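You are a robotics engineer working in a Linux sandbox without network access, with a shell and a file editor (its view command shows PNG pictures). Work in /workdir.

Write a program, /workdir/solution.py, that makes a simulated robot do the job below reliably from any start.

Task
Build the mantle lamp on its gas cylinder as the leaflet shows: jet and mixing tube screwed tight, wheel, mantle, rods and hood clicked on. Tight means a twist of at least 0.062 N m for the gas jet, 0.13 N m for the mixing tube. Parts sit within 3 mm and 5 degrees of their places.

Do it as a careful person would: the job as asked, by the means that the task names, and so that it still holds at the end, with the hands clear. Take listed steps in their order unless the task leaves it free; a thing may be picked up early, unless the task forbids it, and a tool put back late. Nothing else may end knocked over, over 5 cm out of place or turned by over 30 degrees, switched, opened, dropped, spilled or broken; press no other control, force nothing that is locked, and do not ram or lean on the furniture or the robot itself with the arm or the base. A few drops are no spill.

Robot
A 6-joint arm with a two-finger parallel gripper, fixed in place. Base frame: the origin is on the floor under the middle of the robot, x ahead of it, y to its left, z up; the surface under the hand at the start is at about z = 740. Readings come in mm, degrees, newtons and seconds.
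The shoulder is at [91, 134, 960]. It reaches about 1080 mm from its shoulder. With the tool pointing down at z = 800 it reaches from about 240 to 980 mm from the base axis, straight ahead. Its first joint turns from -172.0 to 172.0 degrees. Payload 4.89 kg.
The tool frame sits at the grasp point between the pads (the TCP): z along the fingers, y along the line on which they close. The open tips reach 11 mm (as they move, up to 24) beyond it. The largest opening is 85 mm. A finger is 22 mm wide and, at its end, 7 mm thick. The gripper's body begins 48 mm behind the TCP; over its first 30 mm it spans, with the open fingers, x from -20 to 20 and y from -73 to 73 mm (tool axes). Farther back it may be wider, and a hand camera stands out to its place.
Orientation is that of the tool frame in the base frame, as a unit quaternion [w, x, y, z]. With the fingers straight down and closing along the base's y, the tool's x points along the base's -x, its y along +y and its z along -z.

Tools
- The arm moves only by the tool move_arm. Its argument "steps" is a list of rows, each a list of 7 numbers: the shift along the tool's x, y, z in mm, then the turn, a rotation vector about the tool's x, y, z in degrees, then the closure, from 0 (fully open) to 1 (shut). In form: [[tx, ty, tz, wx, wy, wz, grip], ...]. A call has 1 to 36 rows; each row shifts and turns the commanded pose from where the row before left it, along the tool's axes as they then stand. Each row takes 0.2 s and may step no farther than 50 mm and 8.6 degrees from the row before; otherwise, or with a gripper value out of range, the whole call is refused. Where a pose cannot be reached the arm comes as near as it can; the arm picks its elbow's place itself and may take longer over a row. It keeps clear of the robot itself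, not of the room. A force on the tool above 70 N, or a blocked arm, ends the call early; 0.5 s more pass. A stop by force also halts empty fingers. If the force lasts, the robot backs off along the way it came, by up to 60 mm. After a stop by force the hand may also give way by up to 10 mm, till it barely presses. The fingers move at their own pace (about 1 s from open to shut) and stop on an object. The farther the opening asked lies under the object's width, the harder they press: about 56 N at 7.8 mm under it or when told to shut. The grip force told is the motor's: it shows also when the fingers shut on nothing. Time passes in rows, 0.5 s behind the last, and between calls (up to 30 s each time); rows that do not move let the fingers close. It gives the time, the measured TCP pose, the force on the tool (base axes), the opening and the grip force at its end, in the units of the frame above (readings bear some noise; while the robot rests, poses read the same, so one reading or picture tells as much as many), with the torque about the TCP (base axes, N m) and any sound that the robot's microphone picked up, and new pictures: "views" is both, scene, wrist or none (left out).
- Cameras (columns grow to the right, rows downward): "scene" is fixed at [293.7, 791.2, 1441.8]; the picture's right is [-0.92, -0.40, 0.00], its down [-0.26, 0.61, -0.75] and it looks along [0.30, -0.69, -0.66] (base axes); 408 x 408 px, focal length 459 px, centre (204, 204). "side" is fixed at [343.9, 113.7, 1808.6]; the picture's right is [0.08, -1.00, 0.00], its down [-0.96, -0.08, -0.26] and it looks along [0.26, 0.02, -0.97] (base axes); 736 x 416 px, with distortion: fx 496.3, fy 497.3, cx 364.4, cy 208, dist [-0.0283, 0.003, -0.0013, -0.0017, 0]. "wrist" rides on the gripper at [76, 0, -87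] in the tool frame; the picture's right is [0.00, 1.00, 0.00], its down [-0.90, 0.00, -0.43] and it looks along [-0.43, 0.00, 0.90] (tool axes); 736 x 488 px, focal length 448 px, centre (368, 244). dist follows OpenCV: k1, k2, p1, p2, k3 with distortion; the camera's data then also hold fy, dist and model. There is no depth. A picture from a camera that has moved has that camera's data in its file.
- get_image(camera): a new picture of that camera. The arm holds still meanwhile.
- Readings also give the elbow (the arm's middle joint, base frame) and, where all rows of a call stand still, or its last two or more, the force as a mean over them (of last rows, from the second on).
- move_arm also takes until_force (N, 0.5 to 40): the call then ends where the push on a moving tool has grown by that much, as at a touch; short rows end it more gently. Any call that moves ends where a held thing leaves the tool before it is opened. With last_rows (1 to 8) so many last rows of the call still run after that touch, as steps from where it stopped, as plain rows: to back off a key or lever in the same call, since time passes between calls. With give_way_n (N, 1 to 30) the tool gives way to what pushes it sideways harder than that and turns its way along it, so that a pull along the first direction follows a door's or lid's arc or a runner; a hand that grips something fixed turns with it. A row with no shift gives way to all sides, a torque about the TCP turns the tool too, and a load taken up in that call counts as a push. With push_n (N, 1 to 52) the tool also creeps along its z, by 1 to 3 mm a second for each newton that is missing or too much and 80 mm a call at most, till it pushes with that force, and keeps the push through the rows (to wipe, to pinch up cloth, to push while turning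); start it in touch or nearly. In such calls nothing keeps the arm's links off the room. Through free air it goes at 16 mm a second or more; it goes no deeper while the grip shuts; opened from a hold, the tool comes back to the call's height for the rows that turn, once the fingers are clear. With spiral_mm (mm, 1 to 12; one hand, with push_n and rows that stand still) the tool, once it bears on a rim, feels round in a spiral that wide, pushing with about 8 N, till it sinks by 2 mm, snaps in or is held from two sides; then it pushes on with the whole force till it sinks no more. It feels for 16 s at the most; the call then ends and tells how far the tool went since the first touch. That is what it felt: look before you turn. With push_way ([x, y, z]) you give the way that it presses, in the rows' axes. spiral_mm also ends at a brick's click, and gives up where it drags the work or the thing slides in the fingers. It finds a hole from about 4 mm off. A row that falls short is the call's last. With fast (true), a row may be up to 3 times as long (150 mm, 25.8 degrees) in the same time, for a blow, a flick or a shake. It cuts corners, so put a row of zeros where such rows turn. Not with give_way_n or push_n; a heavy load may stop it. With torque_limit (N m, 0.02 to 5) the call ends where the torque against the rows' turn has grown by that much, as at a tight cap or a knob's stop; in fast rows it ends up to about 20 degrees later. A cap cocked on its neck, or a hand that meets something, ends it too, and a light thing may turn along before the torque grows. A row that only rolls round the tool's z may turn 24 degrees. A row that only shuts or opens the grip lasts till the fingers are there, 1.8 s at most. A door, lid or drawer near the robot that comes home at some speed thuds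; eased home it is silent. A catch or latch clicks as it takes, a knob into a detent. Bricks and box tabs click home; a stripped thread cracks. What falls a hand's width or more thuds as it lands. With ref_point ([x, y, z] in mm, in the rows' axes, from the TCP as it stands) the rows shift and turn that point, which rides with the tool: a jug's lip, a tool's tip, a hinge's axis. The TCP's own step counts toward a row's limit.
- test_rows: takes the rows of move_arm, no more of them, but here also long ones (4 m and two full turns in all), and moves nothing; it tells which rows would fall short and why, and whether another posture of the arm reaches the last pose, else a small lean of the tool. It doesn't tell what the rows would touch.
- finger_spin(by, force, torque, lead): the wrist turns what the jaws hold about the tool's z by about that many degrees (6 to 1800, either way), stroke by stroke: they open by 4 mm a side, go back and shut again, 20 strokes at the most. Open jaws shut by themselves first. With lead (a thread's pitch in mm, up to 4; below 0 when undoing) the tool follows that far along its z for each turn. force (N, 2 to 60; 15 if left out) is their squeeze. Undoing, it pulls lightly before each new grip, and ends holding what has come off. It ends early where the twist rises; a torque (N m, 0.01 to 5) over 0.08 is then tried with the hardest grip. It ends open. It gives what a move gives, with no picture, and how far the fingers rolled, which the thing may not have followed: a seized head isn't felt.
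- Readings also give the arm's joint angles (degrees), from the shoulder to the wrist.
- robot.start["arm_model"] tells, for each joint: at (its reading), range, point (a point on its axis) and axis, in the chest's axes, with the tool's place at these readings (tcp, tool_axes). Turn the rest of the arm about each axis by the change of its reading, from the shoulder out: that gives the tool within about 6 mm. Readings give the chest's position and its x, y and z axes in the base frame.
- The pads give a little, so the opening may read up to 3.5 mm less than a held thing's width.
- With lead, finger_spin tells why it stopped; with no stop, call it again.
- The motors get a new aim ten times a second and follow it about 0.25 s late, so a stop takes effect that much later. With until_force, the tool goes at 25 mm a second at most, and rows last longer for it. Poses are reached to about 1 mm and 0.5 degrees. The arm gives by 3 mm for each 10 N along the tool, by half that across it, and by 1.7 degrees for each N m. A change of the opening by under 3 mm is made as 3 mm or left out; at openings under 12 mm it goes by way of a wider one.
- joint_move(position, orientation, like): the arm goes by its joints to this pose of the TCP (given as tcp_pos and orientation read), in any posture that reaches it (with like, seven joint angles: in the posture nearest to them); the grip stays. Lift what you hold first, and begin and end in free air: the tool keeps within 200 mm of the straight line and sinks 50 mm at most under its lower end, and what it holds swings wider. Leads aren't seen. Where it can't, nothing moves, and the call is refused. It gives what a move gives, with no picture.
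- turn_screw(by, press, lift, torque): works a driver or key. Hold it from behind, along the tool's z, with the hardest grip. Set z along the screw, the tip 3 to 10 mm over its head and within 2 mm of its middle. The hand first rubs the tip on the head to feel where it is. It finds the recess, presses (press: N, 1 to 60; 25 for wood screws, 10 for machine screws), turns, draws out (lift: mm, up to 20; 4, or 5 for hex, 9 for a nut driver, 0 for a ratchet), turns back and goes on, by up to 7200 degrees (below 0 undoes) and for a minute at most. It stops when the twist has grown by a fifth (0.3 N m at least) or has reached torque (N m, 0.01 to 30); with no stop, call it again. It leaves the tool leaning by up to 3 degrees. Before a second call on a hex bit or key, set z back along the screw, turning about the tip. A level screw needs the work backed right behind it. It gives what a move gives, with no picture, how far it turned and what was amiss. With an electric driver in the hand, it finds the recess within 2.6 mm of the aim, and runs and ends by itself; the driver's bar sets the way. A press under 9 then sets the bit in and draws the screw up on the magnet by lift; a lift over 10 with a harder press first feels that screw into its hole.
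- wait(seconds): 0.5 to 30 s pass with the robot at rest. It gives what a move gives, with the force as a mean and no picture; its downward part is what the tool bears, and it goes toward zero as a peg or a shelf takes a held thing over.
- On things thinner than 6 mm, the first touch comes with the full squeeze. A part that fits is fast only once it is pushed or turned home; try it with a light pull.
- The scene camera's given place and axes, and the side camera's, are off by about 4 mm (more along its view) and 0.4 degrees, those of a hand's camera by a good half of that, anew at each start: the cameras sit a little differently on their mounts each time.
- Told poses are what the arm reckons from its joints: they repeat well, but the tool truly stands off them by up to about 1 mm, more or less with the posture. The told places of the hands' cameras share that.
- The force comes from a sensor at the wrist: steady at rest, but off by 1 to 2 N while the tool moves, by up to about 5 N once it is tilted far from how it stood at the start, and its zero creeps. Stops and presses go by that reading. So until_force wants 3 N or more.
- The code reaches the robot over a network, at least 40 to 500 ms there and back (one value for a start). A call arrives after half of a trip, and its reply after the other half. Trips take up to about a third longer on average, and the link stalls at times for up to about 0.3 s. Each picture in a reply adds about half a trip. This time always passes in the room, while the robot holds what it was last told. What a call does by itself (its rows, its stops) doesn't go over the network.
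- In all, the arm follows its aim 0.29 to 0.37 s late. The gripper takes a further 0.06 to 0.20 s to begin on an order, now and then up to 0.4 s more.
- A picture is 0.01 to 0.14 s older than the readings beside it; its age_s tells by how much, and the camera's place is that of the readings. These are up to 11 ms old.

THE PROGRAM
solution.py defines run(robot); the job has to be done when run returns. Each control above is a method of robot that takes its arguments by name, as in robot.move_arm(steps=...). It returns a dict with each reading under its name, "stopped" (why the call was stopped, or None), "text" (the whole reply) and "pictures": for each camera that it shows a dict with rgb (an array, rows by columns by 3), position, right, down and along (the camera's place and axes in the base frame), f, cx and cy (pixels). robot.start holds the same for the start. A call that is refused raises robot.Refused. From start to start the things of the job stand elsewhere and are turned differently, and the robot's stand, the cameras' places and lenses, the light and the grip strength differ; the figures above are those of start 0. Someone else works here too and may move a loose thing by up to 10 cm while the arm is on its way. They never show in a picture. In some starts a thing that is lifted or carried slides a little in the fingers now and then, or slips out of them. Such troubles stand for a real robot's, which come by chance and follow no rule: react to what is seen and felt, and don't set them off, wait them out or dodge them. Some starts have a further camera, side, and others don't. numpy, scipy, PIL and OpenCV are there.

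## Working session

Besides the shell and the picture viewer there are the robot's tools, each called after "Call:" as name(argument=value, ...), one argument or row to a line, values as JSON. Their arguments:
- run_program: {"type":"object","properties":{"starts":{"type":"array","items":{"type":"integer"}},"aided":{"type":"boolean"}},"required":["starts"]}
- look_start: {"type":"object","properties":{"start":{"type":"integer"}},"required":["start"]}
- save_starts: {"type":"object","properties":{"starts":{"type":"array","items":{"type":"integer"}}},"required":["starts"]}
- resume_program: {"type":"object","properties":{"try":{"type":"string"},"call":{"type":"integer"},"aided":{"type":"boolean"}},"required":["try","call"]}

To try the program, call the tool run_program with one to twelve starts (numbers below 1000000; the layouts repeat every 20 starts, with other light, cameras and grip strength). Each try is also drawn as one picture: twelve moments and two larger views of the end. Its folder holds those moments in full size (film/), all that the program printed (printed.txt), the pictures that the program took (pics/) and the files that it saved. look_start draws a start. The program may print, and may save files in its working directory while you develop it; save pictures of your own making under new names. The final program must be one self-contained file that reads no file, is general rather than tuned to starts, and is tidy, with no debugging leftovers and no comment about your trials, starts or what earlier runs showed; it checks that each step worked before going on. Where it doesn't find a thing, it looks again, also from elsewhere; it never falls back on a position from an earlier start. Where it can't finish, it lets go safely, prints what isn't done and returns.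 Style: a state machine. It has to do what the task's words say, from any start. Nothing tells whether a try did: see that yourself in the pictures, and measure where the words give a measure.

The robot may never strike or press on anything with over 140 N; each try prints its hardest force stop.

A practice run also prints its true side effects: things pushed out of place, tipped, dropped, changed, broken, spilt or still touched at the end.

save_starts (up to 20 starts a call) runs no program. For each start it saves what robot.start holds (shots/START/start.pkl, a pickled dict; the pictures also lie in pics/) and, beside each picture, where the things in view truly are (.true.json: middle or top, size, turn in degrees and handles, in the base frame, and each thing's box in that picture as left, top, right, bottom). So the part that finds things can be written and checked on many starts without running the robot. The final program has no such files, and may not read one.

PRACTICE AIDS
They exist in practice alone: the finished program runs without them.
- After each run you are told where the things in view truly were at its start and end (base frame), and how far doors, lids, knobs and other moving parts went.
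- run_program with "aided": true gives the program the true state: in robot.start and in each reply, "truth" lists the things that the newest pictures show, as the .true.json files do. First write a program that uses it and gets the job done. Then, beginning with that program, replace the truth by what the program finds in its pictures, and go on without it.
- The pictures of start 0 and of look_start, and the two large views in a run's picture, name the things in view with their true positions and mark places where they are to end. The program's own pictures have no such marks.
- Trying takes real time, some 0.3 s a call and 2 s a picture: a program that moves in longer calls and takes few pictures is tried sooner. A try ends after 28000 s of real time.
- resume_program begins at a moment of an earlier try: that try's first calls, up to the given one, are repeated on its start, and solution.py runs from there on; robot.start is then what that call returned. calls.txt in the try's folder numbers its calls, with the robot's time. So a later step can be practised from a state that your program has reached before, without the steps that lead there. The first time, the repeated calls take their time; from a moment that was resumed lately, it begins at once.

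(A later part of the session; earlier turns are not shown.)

View /workdir/view/m_side_0.png

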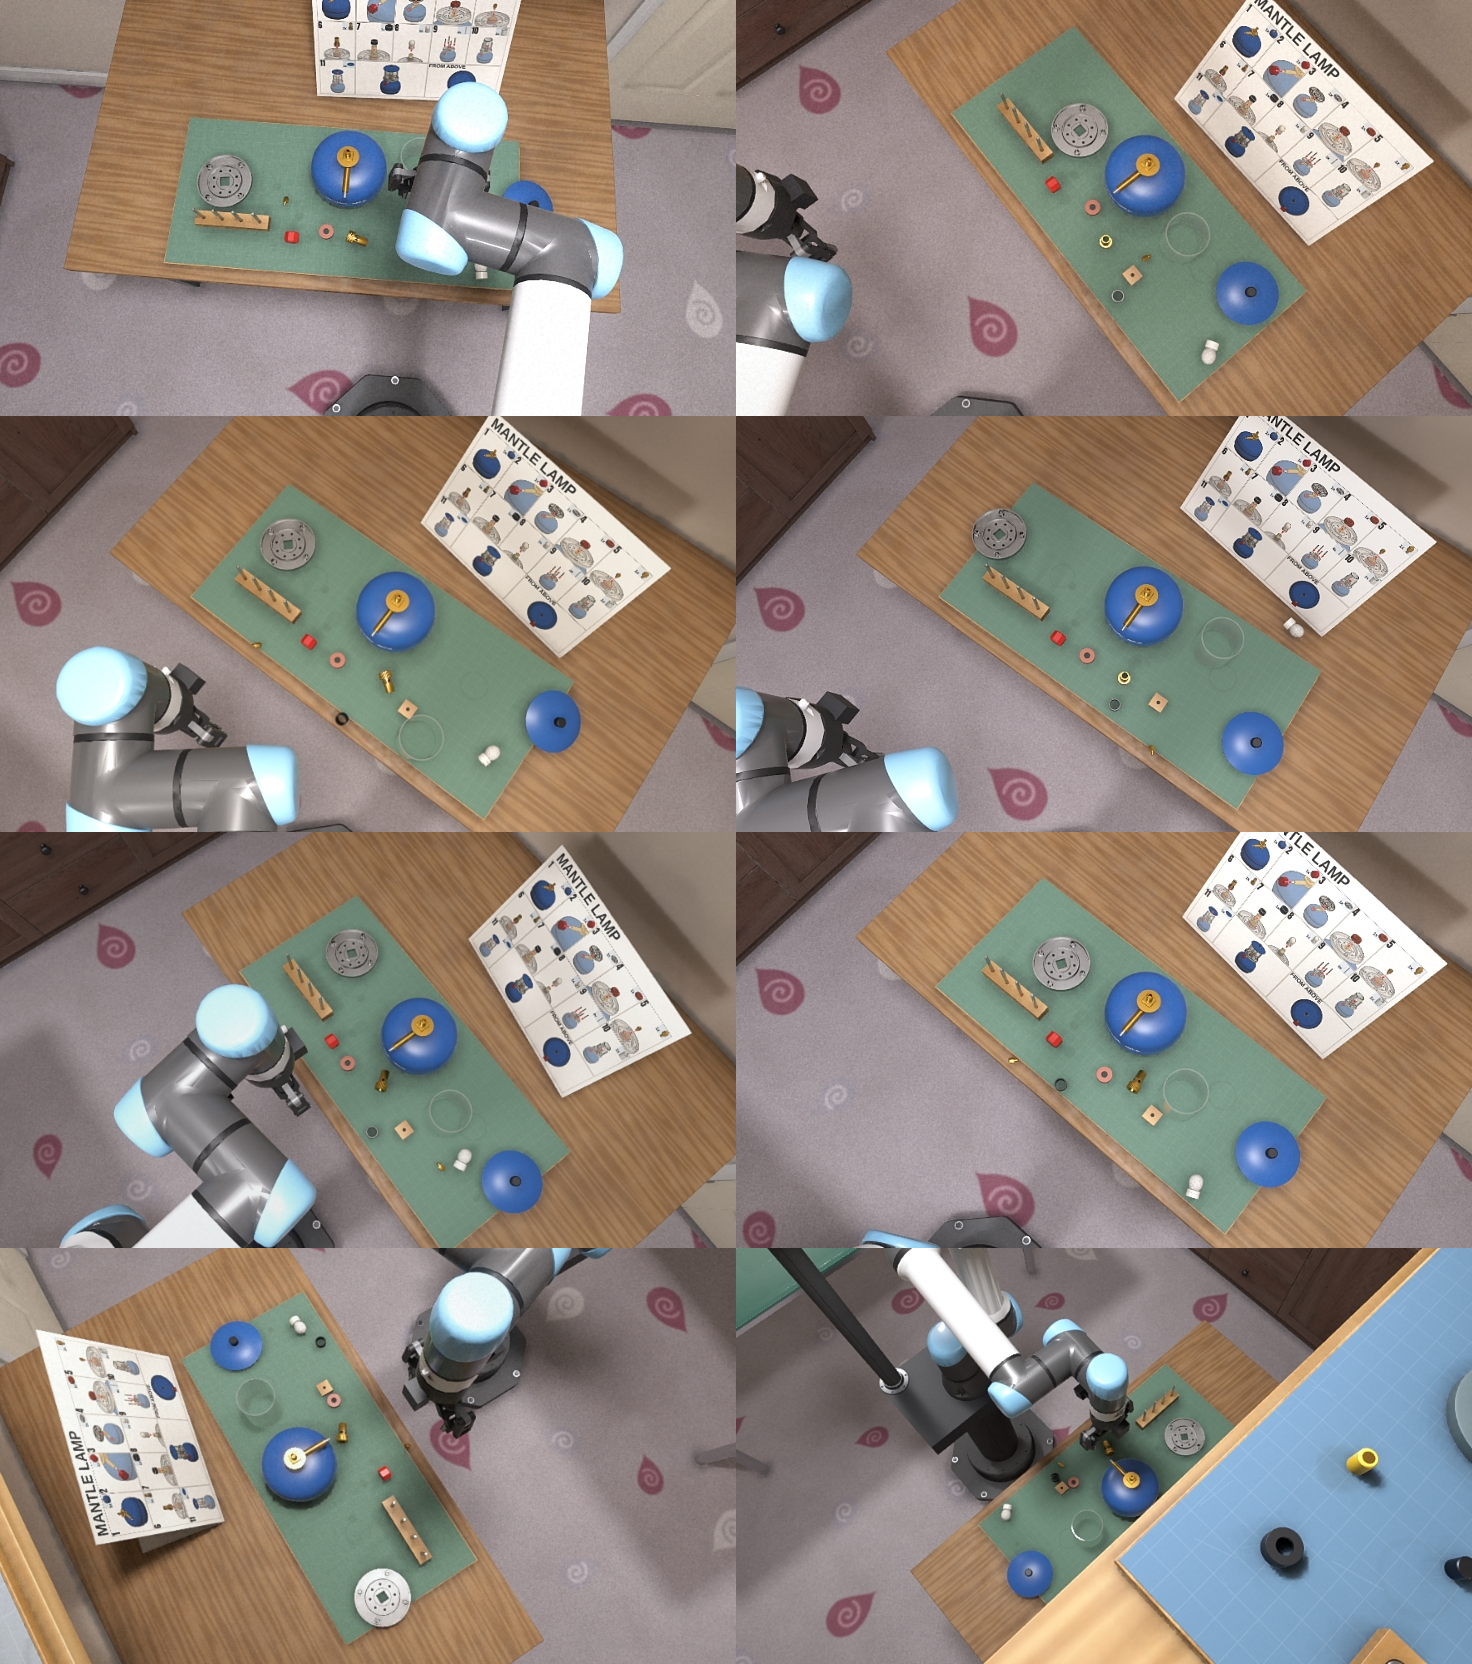

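View /workdir/view/m_wrist_0.png

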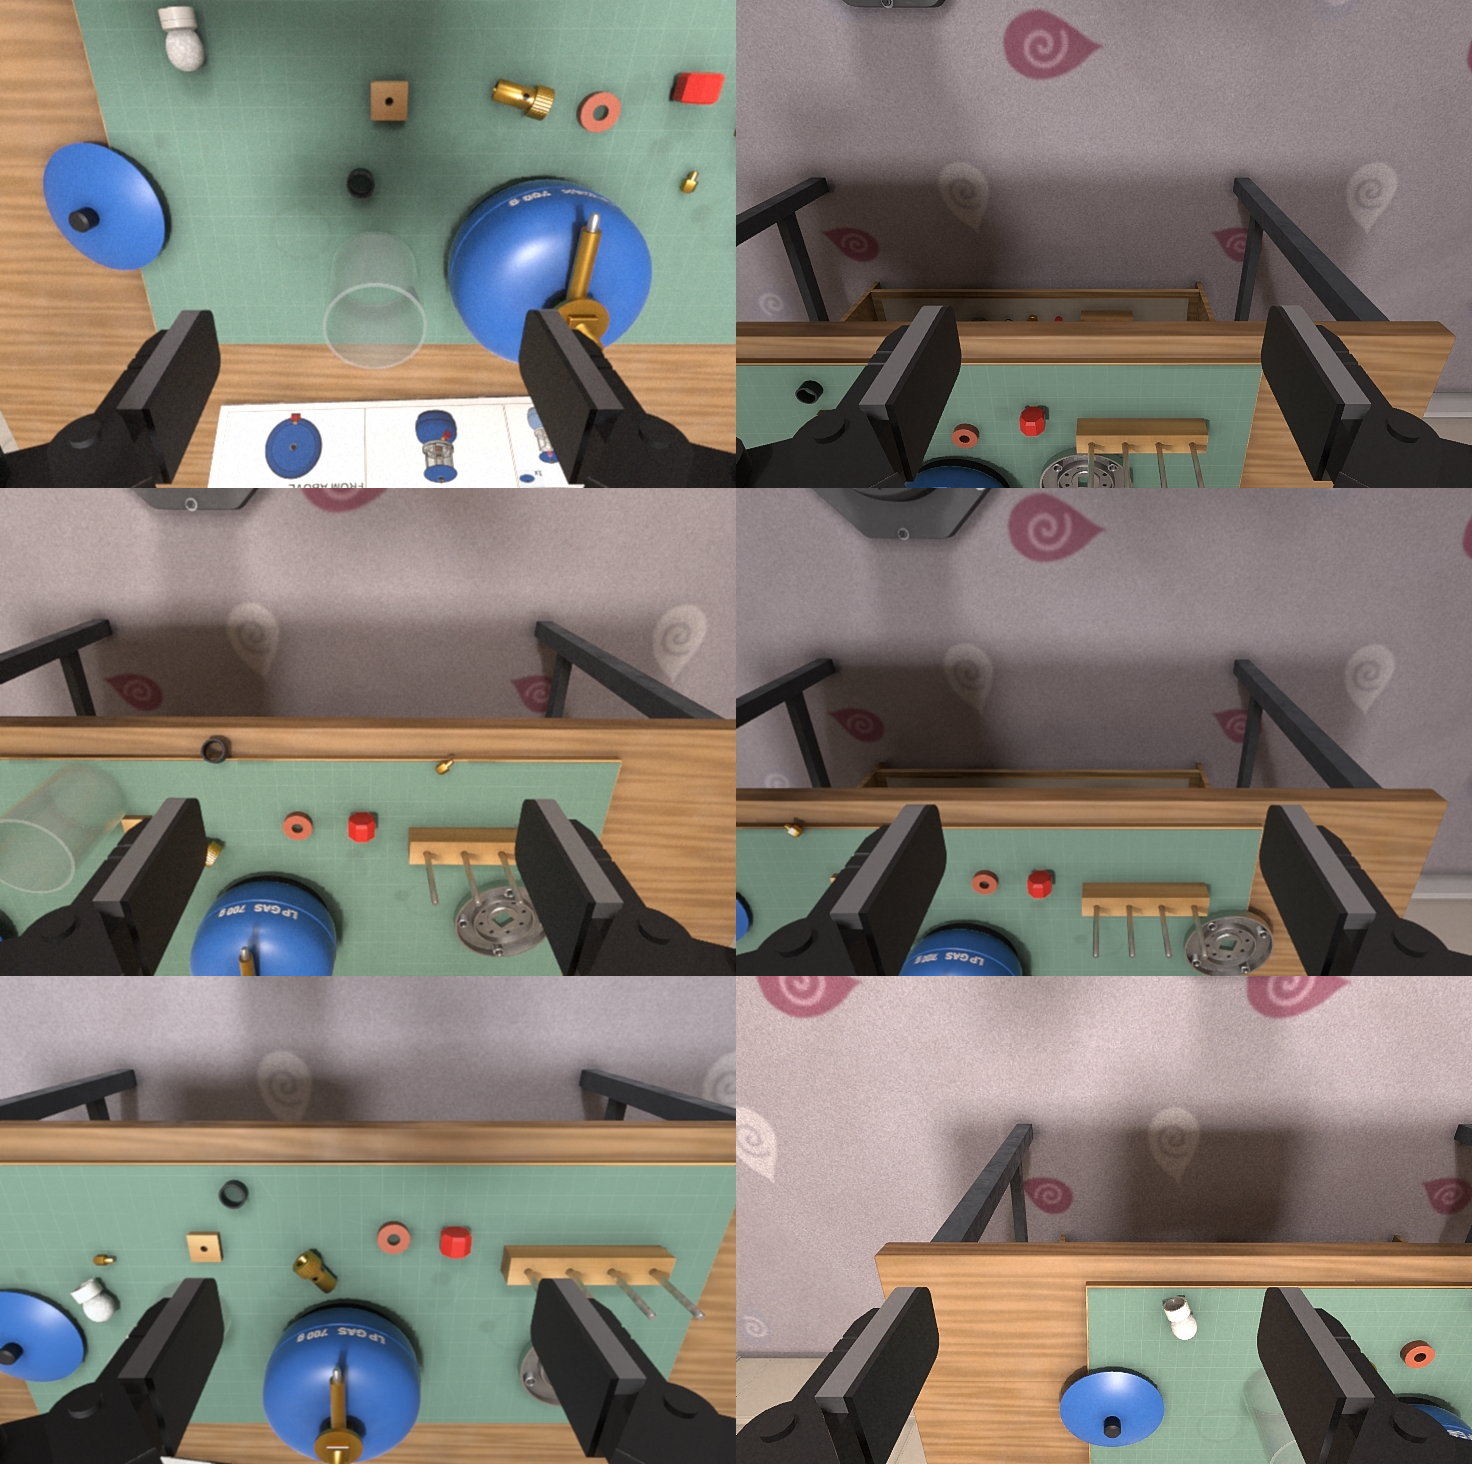

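```bash
cd /workdir; cat > tr.py <<'E'
import json,pickle,glob
def truth(s):
    th={}
    for f in sorted(glob.glob(f'/workdir/shots/{s}/pics/*.true.json')):
        for t in json.load(open(f))['things']:
            th[(t['name'],tuple(t['centre']))]=t
    return [th[k] for k in sorted(th)]
E
python3 -c "
from tr import *
import collections
D=collections.defaultdict(list)
for s in range(20):
    for t in truth(s): D[t['name']].append((s,t))
for n,l in D.items():
    print(n,l[0][1]['size'])
    if n=='guard rod':
        l=[x for i,x in enumerate(l) if i==0 or l[i-1][0]!=x[0]]
    print('   '+' | '.join(f\"{s}:{int(t['centre'][0])},{int(t['centre'][1])},{int(t['centre'][2])} y{int(t['yaw'])} t{int(t['tilt'])}\" for s,t in l))
"
```

```text
air sleeve [25.0, 25.0, 13.0]
   0:620,11,757 y-18 t0 | 1:651,121,757 y68 t0 | 2:455,231,752 y106 t34 | 3:545,205,757 y172 t0 | 4:493,71,757 y59 t0 | 5:580,111,757 y-37 t0 | 6:599,-18,757 y148 t0 | 7:463,-8,757 y111 t0 | 8:588,59,757 y135 t0 | 9:574,36,757 y32 t0 | 10:473,139,757 y-104 t0 | 11:639,-14,757 y34 t0 | 12:444,110,757 y-83 t0 | 13:473,101,757 y14 t0 | 14:530,-132,757 y98 t0 | 15:603,211,757 y163 t0 | 16:485,196,757 y-118 t0 | 17:656,-43,757 y6 t0 | 18:408,-83,753 y-21 t43 | 19:525,164,757 y-14 t0
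gas cylinder [160.0, 162.0, 150.0]
   0:689,170,826 y-90 t0 | 4:689,170,826 y-90 t0 | 6:789,220,826 y-90 t0 | 7:639,120,826 y-90 t0 | 10:689,170,826 y-90 t0 | 12:639,220,826 y-90 t0 | 15:789,270,826 y-90 t0 | 18:639,120,826 y-90 t0
gas jet [12.0, 10.0, 20.0]
   0:620,305,756 y81 t90 | 1:745,144,756 y-105 t90 | 2:469,465,756 y40 t90 | 3:515,93,756 y138 t90 | 4:565,-69,756 y0 t90 | 5:556,219,745 y-136 t90 | 6:557,302,749 y86 t37 | 7:445,31,756 y112 t90 | 8:635,31,756 y-69 t90 | 9:554,-91,745 y115 t90 | 10:459,33,749 y-120 t133 | 11:647,-72,756 y-35 t90 | 12:479,170,756 y62 t90 | 13:571,126,756 y-52 t90 | 14:521,-185,756 y136 t90 | 15:555,228,745 y150 t90 | 16:510,307,756 y-97 t90 | 17:649,-76,756 y-71 t90 | 18:458,-71,756 y131 t90 | 19:562,267,756 y-67 t90
guard rod [7.0, 7.0, 96.0]
   0:565,350,799 y-90 t0 | 1:715,450,799 y-90 t0 | 2:565,450,799 y-90 t0 | 3:615,450,799 y-90 t0 | 4:565,350,799 y-90 t0 | 5:665,250,799 y-90 t0 | 6:665,400,799 y-90 t0 | 7:515,300,799 y-90 t0 | 8:665,400,799 y-90 t0 | 9:665,300,799 y-90 t0 | 10:565,350,799 y-90 t0 | 11:715,300,799 y-90 t0 | 12:515,400,799 y-90 t0 | 13:515,450,799 y-90 t0 | 14:615,300,799 y-90 t0 | 15:665,450,799 y-90 t0 | 16:565,450,799 y-90 t0 | 17:715,300,799 y-90 t0 | 18:515,300,799 y-90 t0 | 19:615,300,799 y-90 t0
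lamp dish [120.0, 120.0, 14.0]
   0:654,443,758 y-82 t0 | 1:807,441,758 y-180 t0 | 2:684,553,758 y135 t0 | 3:705,628,758 y-102 t0 | 4:700,427,758 y158 t0 | 5:773,279,758 y58 t0 | 6:785,554,758 y-179 t0 | 7:632,358,758 y144 t0 | 8:747,516,758 y176 t0 | 9:812,413,758 y-77 t0 | 10:660,441,758 y179 t0 | 11:840,402,758 y-4 t0 | 12:612,515,758 y-74 t0 | 13:636,463,758 y116 t0 | 14:718,316,758 y-113 t0 | 15:800,441,758 y-112 t0 | 16:682,507,758 y-84 t0 | 17:834,397,758 y19 t0 | 18:605,286,758 y102 t0 | 19:712,309,758 y87 t0
lamp glass [84.0, 84.0, 96.0]
   0:712,23,799 y158 t0 | 1:819,125,799 y-179 t0 | 2:512,85,799 y-34 t0 | 3:762,104,799 y-56 t0 | 4:634,6,799 y80 t0 | 5:709,-85,799 y-129 t0 | 6:795,55,799 y-90 t0 | 7:645,-45,799 y-90 t0 | 8:783,67,799 y61 t0 | 9:807,-67,799 y0 t0 | 10:629,-11,799 y-1 t0 | 11:777,-40,799 y-161 t0 | 12:589,53,799 y145 t0 | 13:645,105,799 y-90 t0 | 14:745,-45,799 y-90 t0 | 15:636,77,799 y-70 t0 | 16:689,119,799 y-100 t0 | 17:855,-68,799 y141 t0 | 18:617,-46,799 y-108 t0 | 19:745,-45,799 y-90 t0
lamp hood [124.0, 124.0, 40.0]
   0:646,-228,767 y90 t13 | 1:855,-35,771 y-90 t0 | 2:706,-118,769 y-157 t16 | 3:642,-65,771 y132 t0 | 4:663,-179,771 y0 t0 | 5:735,-281,771 y-174 t0 | 6:774,-115,771 y-102 t0 | 7:622,-239,771 y-104 t0 | 8:828,-176,768 y-170 t13 | 9:826,-221,771 y95 t0 | 10:739,-193,771 y82 t0 | 11:864,-245,771 y-61 t0 | 12:622,-171,769 y-176 t15 | 13:621,-82,771 y165 t0 | 14:742,-206,771 y-128 t0 | 15:826,-58,771 y-136 t0 | 16:709,-87,771 y-103 t0 | 17:896,-206,771 y177 t0 | 18:658,-225,771 y14 t0 | 19:749,-240,771 y98 t0
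lamp mantle [28.0, 28.0, 43.0]
   0:504,-123,765 y109 t87 | 1:721,-74,765 y-50 t87 | 2:574,-47,765 y-113 t87 | 3:898,-15,754 y173 t87 | 4:610,-85,765 y-78 t87 | 5:598,-209,765 y-77 t87 | 6:624,-78,765 y-166 t87 | 7:449,-178,765 y48 t87 | 8:628,-56,765 y-33 t87 | 9:594,-173,765 y-4 t87 | 10:559,-196,764 y-104 t87 | 11:743,-209,764 y15 t87 | 12:501,-169,758 y-135 t118 | 13:727,-36,764 y165 t87 | 14:589,-185,764 y-118 t87 | 15:616,-60,764 y172 t87 | 16:582,-4,764 y-142 t87 | 17:773,-284,753 y-81 t87 | 18:545,-302,753 y-94 t87 | 19:801,-135,765 y68 t87
mantle lamp board [760.0, 340.0, 37.0]
   0:635,170,758 y-90 t0 | 4:635,170,758 y-90 t0 | 6:735,220,758 y-90 t0 | 7:585,120,758 y-90 t0 | 10:635,170,758 y-90 t0 | 12:585,220,758 y-90 t0 | 18:585,120,758 y-90 t0
mixing tube [26.0, 26.0, 44.0]
   0:546,142,763 y-161 t98 | 1:700,220,773 y-90 t0 | 2:570,201,763 y-62 t98 | 3:600,220,773 y-90 t0 | 4:577,145,763 y21 t98 | 5:682,-1,763 y-63 t98 | 6:670,200,763 y-63 t98 | 7:502,165,763 y88 t98 | 8:683,282,763 y2 t98 | 9:644,54,763 y-72 t98 | 10:552,90,763 y-64 t98 | 11:696,90,763 y32 t98 | 12:527,177,763 y-69 t98 | 13:522,180,763 y-72 t98 | 14:625,106,763 y139 t98 | 15:657,183,763 y-10 t98 | 16:548,187,763 y-2 t98 | 17:724,33,763 y-16 t98 | 18:503,16,763 y-115 t98 | 19:600,70,773 y-90 t0
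spacer ring [32.0, 32.0, 10.0]
   0:559,209,756 y46 t0 | 1:724,293,756 y-16 t0 | 2:545,310,756 y-90 t0 | 3:595,310,756 y-90 t0 | 4:539,221,756 y61 t0 | 5:651,58,756 y-34 t0 | 6:647,123,756 y23 t0 | 7:511,21,756 y173 t0 | 8:644,120,756 y133 t0 | 9:645,160,756 y-90 t0 | 10:545,210,756 y-90 t0 | 11:699,147,756 y8 t0 | 12:495,260,756 y-90 t0 | 13:512,326,756 y151 t0 | 14:595,160,756 y-90 t0 | 15:645,310,756 y-90 t0 | 16:551,238,756 y-149 t0 | 17:717,112,756 y-115 t0 | 18:496,72,756 y-131 t0 | 19:605,139,756 y25 t0
valve wheel [29.0, 29.0, 22.0]
   0:539,280,765 y-90 t90 | 1:689,380,765 y-90 t90 | 2:539,380,765 y-90 t90 | 3:589,380,765 y-90 t90 | 4:539,280,765 y-90 t90 | 5:639,180,765 y-90 t90 | 6:639,330,765 y-90 t90 | 7:489,230,765 y-90 t90 | 8:639,330,765 y-90 t90 | 9:639,230,765 y-90 t90 | 10:539,280,765 y-90 t90 | 11:689,230,765 y-90 t90 | 12:489,330,765 y-90 t90 | 13:489,380,765 y-90 t90 | 14:589,230,765 y-90 t90 | 15:639,380,765 y-90 t90 | 16:539,380,765 y-90 t90 | 17:689,230,765 y-90 t90 | 18:489,230,765 y-90 t90 | 19:589,230,765 y-90 t90
mantle lamp leaflet [420.0, 193.0, 265.0]
   7:929,47,873 y-94 t0
```

View /workdir/view/m_side_8.png

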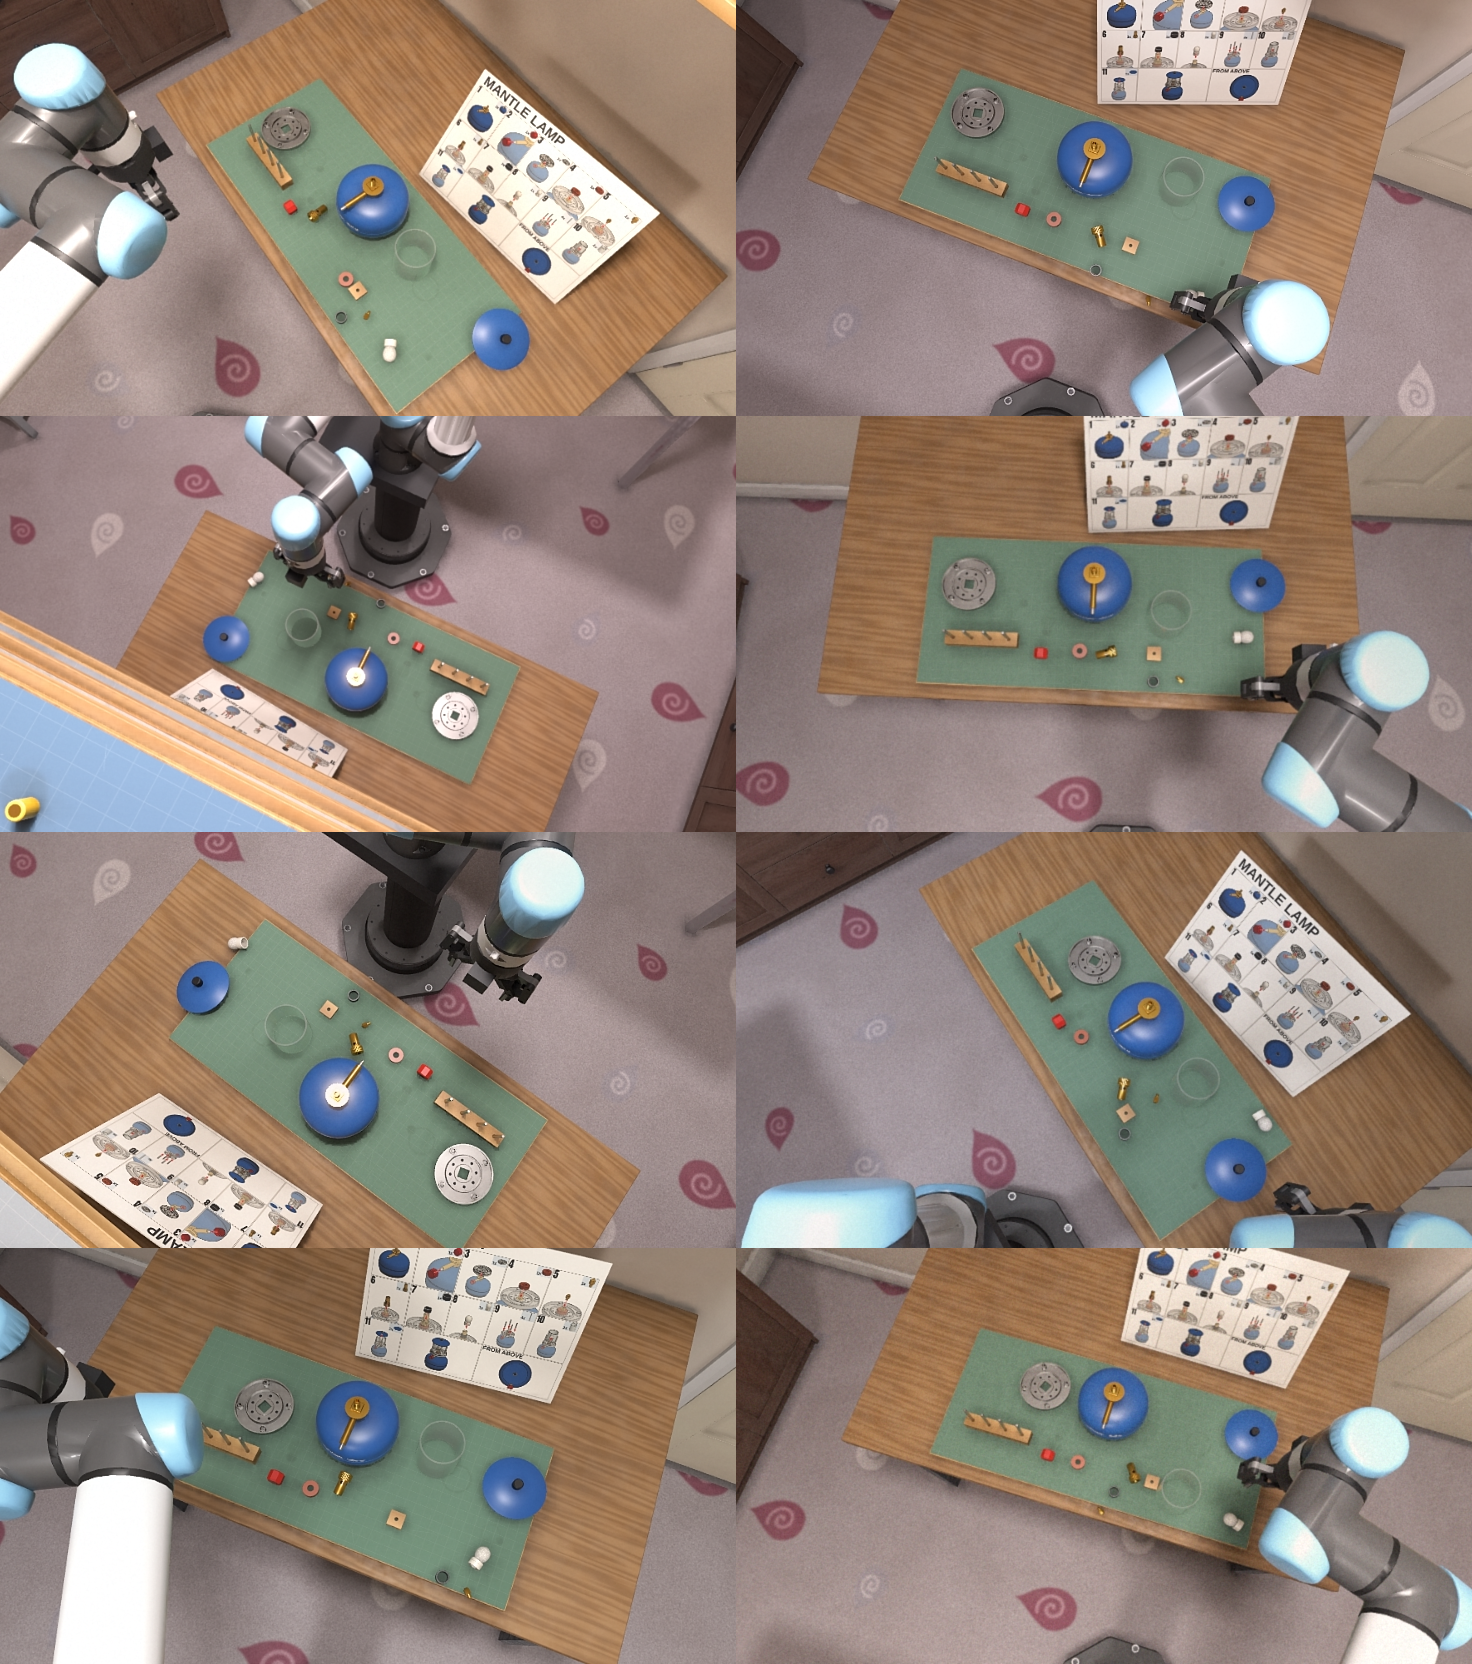

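```bash
mkdir -p /workdir/dev; cd /workdir/dev; cat > lib0.py <<'E'
import numpy as np, cv2, pickle, json, math
from scipy.spatial.transform import Rotation as Rot
from PIL import Image

def quat2R(q): return Rot.from_quat([q[1],q[2],q[3],q[0]]).as_matrix()
def R2quat(R):
    q=Rot.from_matrix(R).as_quat(); return [float(q[3]),float(q[0]),float(q[1]),float(q[2])]
def rz(a): return Rot.from_euler('z',a,degrees=True).as_matrix()
def ry(a): return Rot.from_euler('y',a,degrees=True).as_matrix()
def rx(a): return Rot.from_euler('x',a,degrees=True).as_matrix()
DOWN=np.diag([-1.,1.,-1.])
CAM_T=np.array([76.,0,-87.])
V=lambda *a: np.array(a,float)
class Arm:
    def __init__(s,robot):
        s.r=robot; s.last=robot.start; s.n=0
        s.p=np.array(s.last['tcp_pos'],float); s.R=quat2R(s.last['orientation'])
        s.g=0.0
    def meas(s): return np.array(s.last['tcp_pos'],float),quat2R(s.last['orientation'])
    def sync(s): s.p,s.R=s.meas()
    def rows(s,p,R,g,step=45,ang=8):
        d=p-s.p; rv=Rot.from_matrix(s.R.T@R).as_rotvec()
        n=max(1,int(np.ceil(max(np.linalg.norm(d)/step,np.degrees(np.linalg.norm(rv))/ang))))
        out=[];Rc=s.R
        for i in range(n):
            out.append([*map(float,Rc.T@d/n),*map(float,np.degrees(rv)/n),float(g)])
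            Rc=Rc@Rot.from_rotvec(rv/n).as_matrix()
        return out
    def go(s,p,R=None,g=None,step=45,ang=8,views='none',still=0,**k):
        p=np.array(p,float); R=s.R if R is None else R; g=s.g if g is None else g
        rows=s.rows(p,R,g,step,ang)+[[0,0,0,0,0,0,float(g)]]*still
        while rows:
            a,rows=rows[:36],rows[36:]
            s.last=s.r.move_arm(steps=a,views=views if not rows else 'none',**k)
            if s.last['stopped']: break
        s.p,s.R,s.g=p,R,g
        if s.last['stopped']:
            print('STOP',s.last['stopped']); s.sync()
        return s.last
    def show(s,tag=''):
        l=s.last; pm,Rm=s.meas()
        print(tag,'t',l['time'],'p',l['tcp_pos'],'err',np.round(pm-s.p,1),'rerr',np.round(np.degrees(Rot.from_matrix(Rm@s.R.T).as_rotvec()),2),'F',l['wrist_force'],'M',l['moment'],'w',l['gripper_width'],l['grip_force'],'q',l['joint angles'],l['stopped'])
    def pic(s,name=None,cam='wrist'):
        r=s.r.get_image(camera=cam); P=r['pictures'][cam]
        if name: pickle.dump(dict(P,tcp=s.last['tcp_pos'],ori=s.last['orientation'],truth=r.get('truth')),open(name+'.pkl','wb'))
        return P
    def look(s,target,dist,R,name=None):
        along=R@V(-0.4287,0,0.9034)
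        s.go(np.array(target)-along*dist-R@CAM_T,R,still=1); s.show(name)
        return s.pic(name)
def find(tr,name):
    return [t for t in tr if t['name']==name]
E
cat > e1.py <<'E'
def run(robot):
    a=Arm(robot)
    print(robot.start.keys()); print(type(robot.start['truth'])); print(robot.start['truth'])
    print([m for m in dir(robot) if not m.startswith('_')])
    a.go([600,100,1100],DOWN); print(a.last['text']); print(a.last.keys())
    R=ry(-28)@DOWN
    c=V(979,97,873); up=V(0.588,0,0.809)
    a.look(c+up*-20,380,R,'leaf')
    for i,(dy,du) in enumerate([(130,70),(0,70),(-130,70),(-130,-10),(0,-10),(130,-10)]):
        a.look(c+V(0,dy,0)+up*(du+20),190,R,f'leaf{i}')
    a.go([620,170,1080],DOWN)
    print(a.r.get_image(camera='scene')['text'])
E
cat lib0.py e1.py > ../solution.py
```

```text
(no output)
```

Call:
run_program(
  starts=[0],
  aided=true,
)

```text
start 0: the program ran to its end; ended at 16 s after 17 calls; force stops 0; side effects: none; picture: runs/002_start0/film.png
truly, at the start (base frame, mm): lamp dish middle [654.0, 443.0, 758.0], turned -82.0 degrees; spacer ring middle [559.0, 209.0, 756.0], turned 46.0 degrees; air sleeve middle [620.0, 11.0, 757.0], turned -18.0 degrees; lamp glass middle [712.0, 23.0, 799.0], turned 158.0 degrees; valve wheel middle [539.0, 280.0, 765.0], turned -90.0 degrees; gas jet middle [620.0, 305.0, 756.0], turned 81.0 degrees; mixing tube middle [546.0, 142.0, 763.0], turned -161.0 degrees; lamp mantle middle [504.0, -123.0, 765.0], turned 109.0 degrees; guard rod middle [565.0, 470.0, 799.0], turned -90.0 degrees; guard rod middle [565.0, 430.0, 799.0], turned -90.0 degrees; guard rod middle [565.0, 390.0, 799.0], turned -90.0 degrees; guard rod middle [565.0, 350.0, 799.0], turned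 -90.0 degrees; lamp hood middle [646.0, -228.0, 767.0], turned 90.0 degrees; gas cylinder middle [689.0, 170.0, 826.0], turned -90.0 degrees; mantle lamp board middle [635.0, 170.0, 758.0], turned -90.0 degrees
truly, at the end (base frame, mm): lamp dish middle [654.0, 443.0, 758.0], turned -82.0 degrees; spacer ring middle [559.0, 209.0, 756.0], turned 46.0 degrees; air sleeve middle [620.0, 11.0, 757.0], turned -18.0 degrees; lamp glass middle [712.0, 23.0, 799.0], turned 158.0 degrees; valve wheel middle [539.0, 280.0, 765.0], turned -90.0 degrees; gas jet middle [620.0, 305.0, 756.0], turned 81.0 degrees; mixing tube middle [546.0, 142.0, 763.0], turned -161.0 degrees; lamp mantle middle [504.0, -123.0, 765.0], turned 109.0 degrees; guard rod middle [565.0, 470.0, 799.0], turned -90.0 degrees; guard rod middle [565.0, 430.0, 799.0], turned -90.0 degrees; guard rod middle [565.0, 390.0, 799.0], turned -90.0 degrees; guard rod middle [565.0, 350.0, 799.0], turned -90.0 degrees; lamp hood middle [646.0, -228.0, 767.0], turned 90.0 degrees; gas cylinder middle [689.0, 170.0, 826.0], turned -90.0 degrees; mantle lamp board middle [635.0, 170.0, 758.0], turned -90.0 degrees
 'size': [7.0, 7.0, 96.0], 'yaw': -90.0, 'tilt': 0, 'foot_top_z': [751.0, 847.0]}, {'name': 'lamp hood', 'centre': [646.0, -228.0, 767.0], 'size': [124.0, 124.0, 40.0], 'yaw': 90.0, 'tilt': 13, 'foot_top_z': [734.0, 801.0]}, {'name': 'gas cylinder', 'centre': [689.0, 170.0, 826.0], 'size': [160.0, 162.0, 150.0], 'yaw': -90.0, 'tilt': 0, 'foot_top_z': [751.0, 901.0]}, {'name': 'mantle lamp board', 'centre': [635.0, 170.0, 758.0], 'size': [760.0, 340.0, 37.0], 'yaw': -90.0, 'tilt': 0, 'foot_top_z': [740.0, 777.0]}]
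['Refused', 'start']
time: 1.3
tcp_pos: [599.7, 100.4, 1100.0]
orientation: [0.0, -0.001, 1.0, -0.001]
wrist_force: [0.2, -0.3, -0.4]
moment: [0.03, 0.02, 0.0]
gripper_width: 85.1
grip_force: 0.2
joint angles: [-3.6, 5.8, 0.0, 90.1, 95.9, 90.1, -3.7]
elbow: [102.8, 4.2, 1383.0]
joints allow a turn about the tool's z of: [170.0, -170.0]
chest position: [-0.0, -0.0, 959.9]
chest axes: [[1.0, 0.0001, 0.0], [-0.0001, 1.0, 0.0], [0.0, 0.0, 1.0]]
dict_keys(['stopped', 'text', 'time', 'tcp_pos', 'orientation', 'wrist_force', 'moment', 'gripper_width', 'grip_force', 'joint angles', 'elbow', "joints allow a turn about the tool's z of", 'chest position', 'chest axes', 'truth', 'pictures'])
leaf t 3.0 p [770.2, 96.5, 1042.3] err [ 0.  -0.5 -0. ] rerr [-0.14  0.23  0.08] F [0.5, -0.4, -0.3] M [0.05, 0.06, 0.02] w 85.1 0.0 q [-3.6, 19.2, 0.0, 93.6, 140.6, 88.4, -3.3] None
leaf0 t 5.2 p [987.9, 226.8, 1018.0] err [ 0.5 -0.2  0. ] rerr [-0.14  0.23  0.08] F [0.7, -0.2, -0.6] M [0.03, 0.06, 0.01] w 85.1 0.1 q [6.5, 56.6, 0.0, 34.6, 118.9, 93.1, 5.6] None
leaf1 t 6.8 p [987.4, 96.6, 1018.1] err [ 0.  -0.4  0.1] rerr [-0.14  0.09  0.08] F [0.3, -0.2, -0.6] M [0.02, 0.02, 0.01] w 85.1 0.0 q [-2.6, 51.1, 0.0, 45.1, 124.0, 88.8, -2.4] None
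leaf2 t 8.5 p [987.6, -33.3, 1018.1] err [ 0.2 -0.3  0.1] rerr [-0.14  0.09  0.08] F [1.3, 0.4, -0.7] M [-0.04, 0.13, -0.03] w 85.1 0.1 q [-11.8, 50.1, 0.0, 46.8, 124.3, 84.6, -10.5] None
leaf3 t 9.9 p [940.1, -33.3, 953.6] err [-0.2 -0.3  0.3] rerr [-0.03 -0.02  0.11] F [1.0, -0.2, -0.5] M [0.04, 0.11, 0.01] w 85.1 0.1 q [-12.5, 45.0, 0.0, 65.8, 138.2, 84.2, -11.2] None
leaf4 t 11.5 p [940.6, 97.1, 952.9] err [ 0.3  0.1 -0.4] rerr [-0.22  0.12 -0.06] F [0.3, -0.7, -0.4] M [0.08, 0.0, 0.04] w 85.1 0.1 q [-2.7, 46.0, 0.0, 64.2, 138.1, 88.8, -2.5] None
leaf5 t 13.3 p [940.7, 227.2, 953.5] err [0.4 0.2 0.2] rerr [-0.22  0.12 -0.06] F [0.7, -0.7, -1.0] M [0.1, 0.03, 0.04] w 85.1 0.0 q [6.9, 49.9, 0.0, 56.8, 134.4, 93.3, 6.0] None
taken
```

```bash
cd /workdir; ls runs/002_start0 runs/002_start0/*/; cat runs/002_start0/calls.txt | cut -c1-200; python3 -c "
import pickle,numpy as np
from PIL import Image
for n in ['leaf']+[f'leaf{i}' for i in range(6)]:
    P=pickle.load(open(f'runs/002_start0/{n}.pkl','rb'))
    Image.fromarray(P['rgb'][::-1,::-1]).resize((1472,976),Image.LANCZOS).save(f'view/{n}.png')
"
```

```text
runs/002_start0:
calls.txt
film
film.png
leaf.pkl
leaf0.pkl
leaf1.pkl
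leaf2.pkl
leaf3.pkl
leaf4.pkl
leaf5.pkl
pics
printed.txt
solution.py

runs/002_start0/film/:
00_0s.png
01_0s.png
02_5s.png
03_5s.png
04_5s.png
05_12s.png
06_12s.png
07_16s.png
08_16s.png
09_16s.png
10_16s.png
11_16s.png

runs/002_start0/pics/:
000_scene.json
000_scene.png
000_side.json
000_side.png
000_wrist.json
000_wrist.png
003_wrist.json
003_wrist.png
006_wrist.json
006_wrist.png
008_wrist.json
008_wrist.png
010_wrist.json
010_wrist.png
012_wrist.json
012_wrist.png
015_wrist.json
015_wrist.png
017_wrist.json
017_wrist.png
019_scene.json
019_scene.png
1 1.3 s move_arm
2 3.0 s move_arm
3 3.1 s get_image
4 5.2 s move_arm
5 5.2 s get_image
6 6.8 s move_arm
7 6.9 s get_image
8 8.5 s move_arm
9 8.6 s get_image
10 9.9 s move_arm
11 10.0 s get_image
12 11.5 s move_arm
13 11.7 s get_image
14 13.3 s move_arm
15 13.3 s get_image
16 15.8 s move_arm
17 15.9 s get_image
```

View /workdir/view/leaf.png

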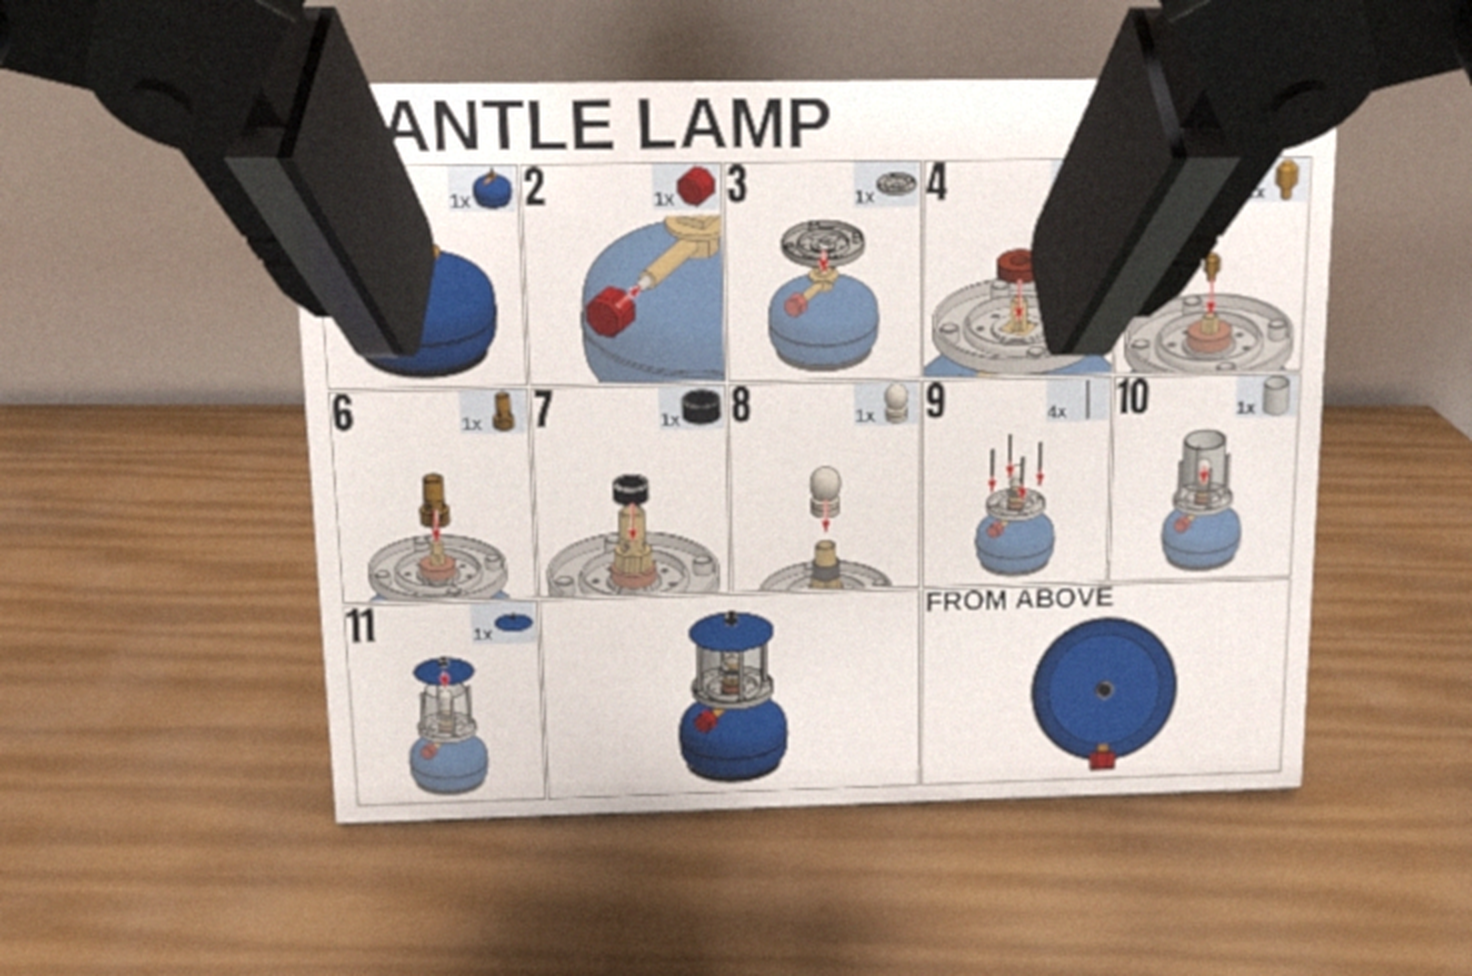

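```bash
cd /workdir; python3 -c "
import pickle,numpy as np
from PIL import Image
W=Image.new('RGB',(736*2,488*3))
for i,n in enumerate([0,2,5,3,1,4]):
    P=pickle.load(open(f'runs/002_start0/leaf{n}.pkl','rb'))
    W.paste(Image.fromarray(P['rgb'][::-1,::-1]),(736*(i%2),488*(i//2)))
W.save('view/a.png')
"
```

```text
(no output)
```

View /workdir/view/a.png

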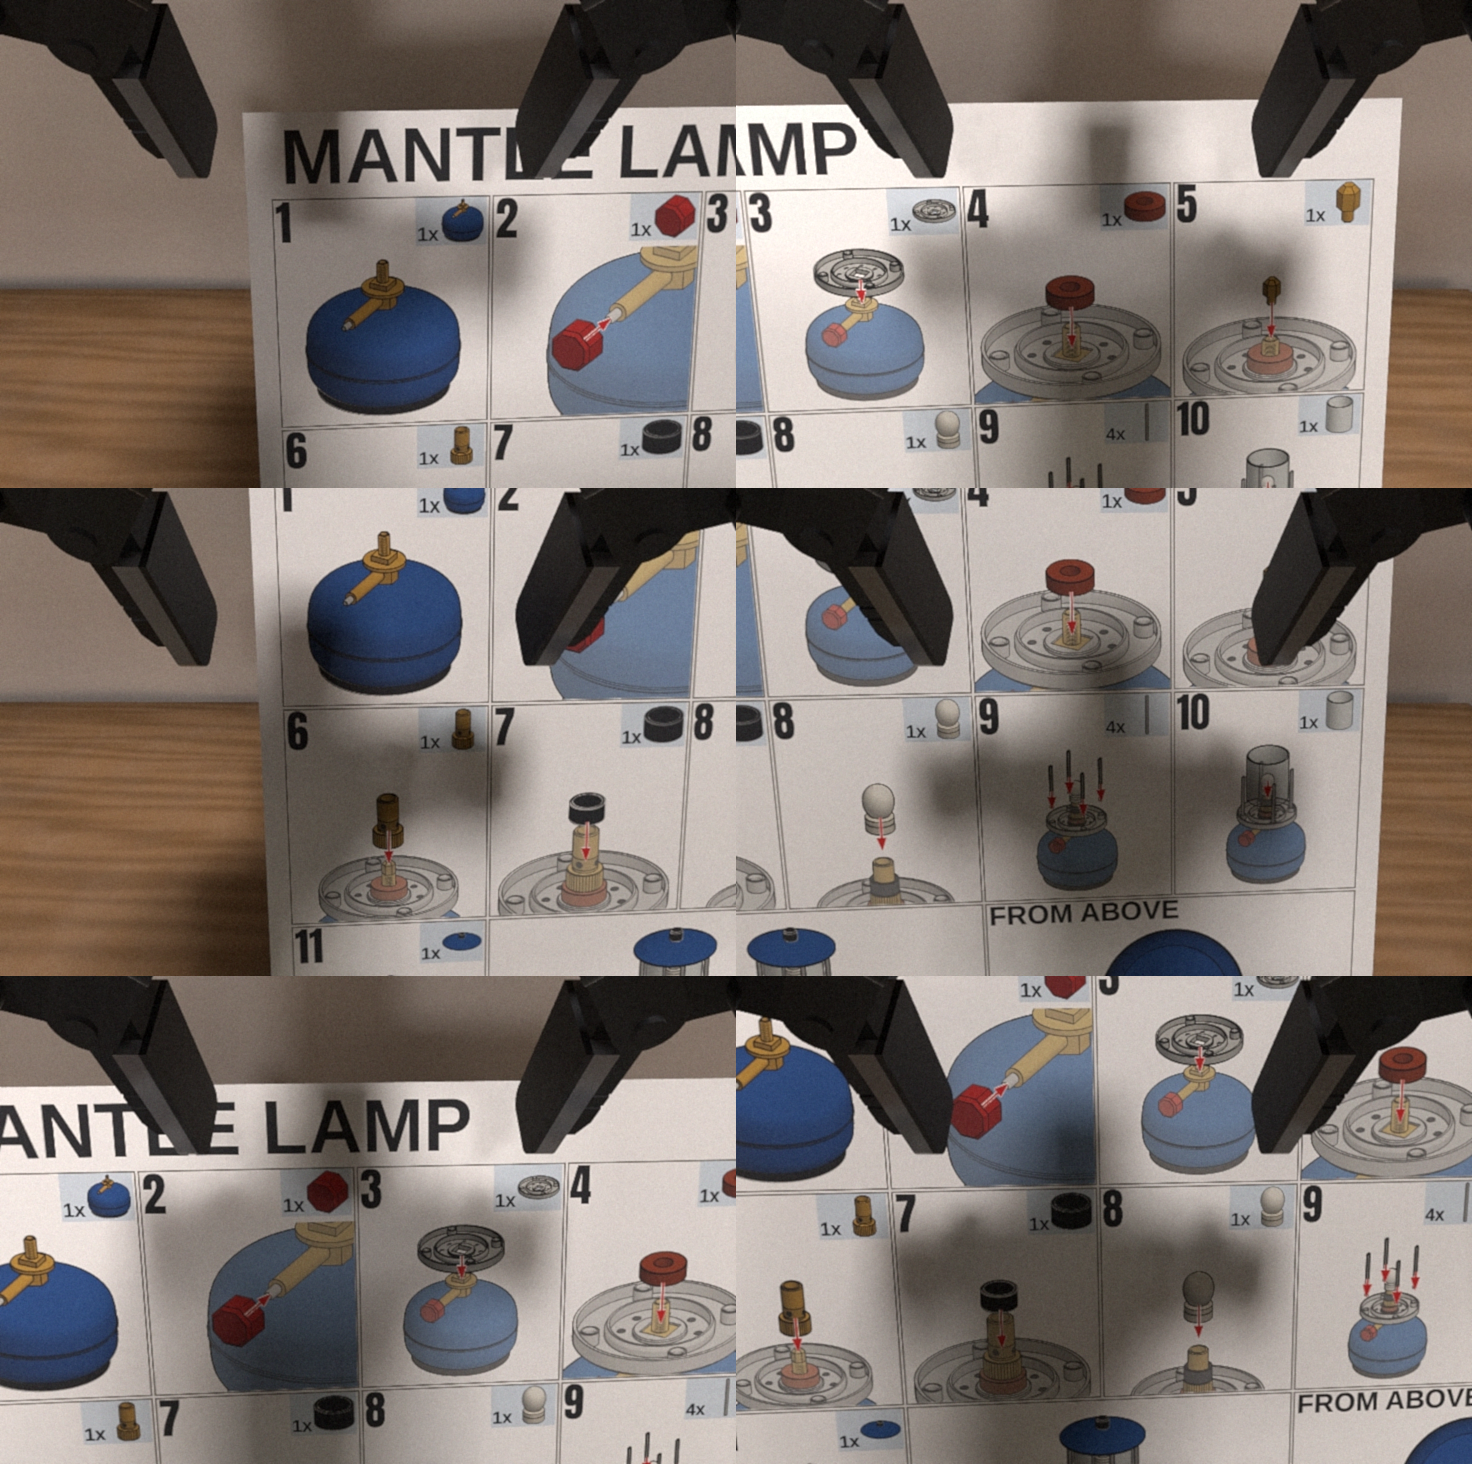

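```bash
cd /workdir/dev; cat > e2.py <<'E'
def run(robot):
    a=Arm(robot)
    tr=robot.start['truth']
    c=lambda n: V(*find(tr,n)[0]['centre'])
    def shot(t,dist,yaw,tilt,name):
        R=rz(yaw)@ry(-tilt)@DOWN
        along=R@V(-0.4287,0,0.9034)
        p=np.array(t)-along*dist-R@CAM_T
        a.go([a.p[0],a.p[1],max(a.p[2],980)])
        a.go([p[0],p[1],max(p[2],980)],R)
        a.look(t,dist,R,name)
    cyl=V(689,170,885)
    shot(cyl,165,0,0,'cyl0'); shot(cyl+V(-40,0,-10),190,0,-25,'cyl1'); shot(cyl+V(-30,0,-10),170,0,50,'cyl2');shot(cyl+V(-40,0,-10),190,90,45,'cyl3')
    shot(c('lamp dish'),190,0,-25,'dish0'); shot(c('lamp dish')+V(0,0,0),180,-90,15,'dish1')
    shot(c('gas jet'),160,0,-10,'jet0')
    shot(c('valve wheel'),160,0,10,'wheel0'); shot(c('valve wheel')+V(0,20,0),200,-150,15,'wheel1')
    shot(c('mixing tube'),160,0,0,'tube0'); shot(c('mixing tube'),170,-110,25,'tube1'); shot(c('mixing tube'),170,70,25,'tube2')
    shot(V(555,20,760),160,0,0,'block0'); shot(c('air sleeve'),160,0,0,'sleeve0')
    shot(c('lamp mantle'),160,0,0,'mantle0');shot(c('lamp mantle'),170,20,35,'mantle1')
    shot(c('lamp hood'),190,0,0,'hood0'); shot(c('lamp hood'),220,90,50,'hood1')
    shot(V(565,410,800),220,0,45,'rods0'); shot(c('lamp glass'),230,0,20,'glass0')
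    a.go([a.p[0],a.p[1],1000])
E
cat lib0.py e2.py > ../solution.py
```

```text
(no output)
```

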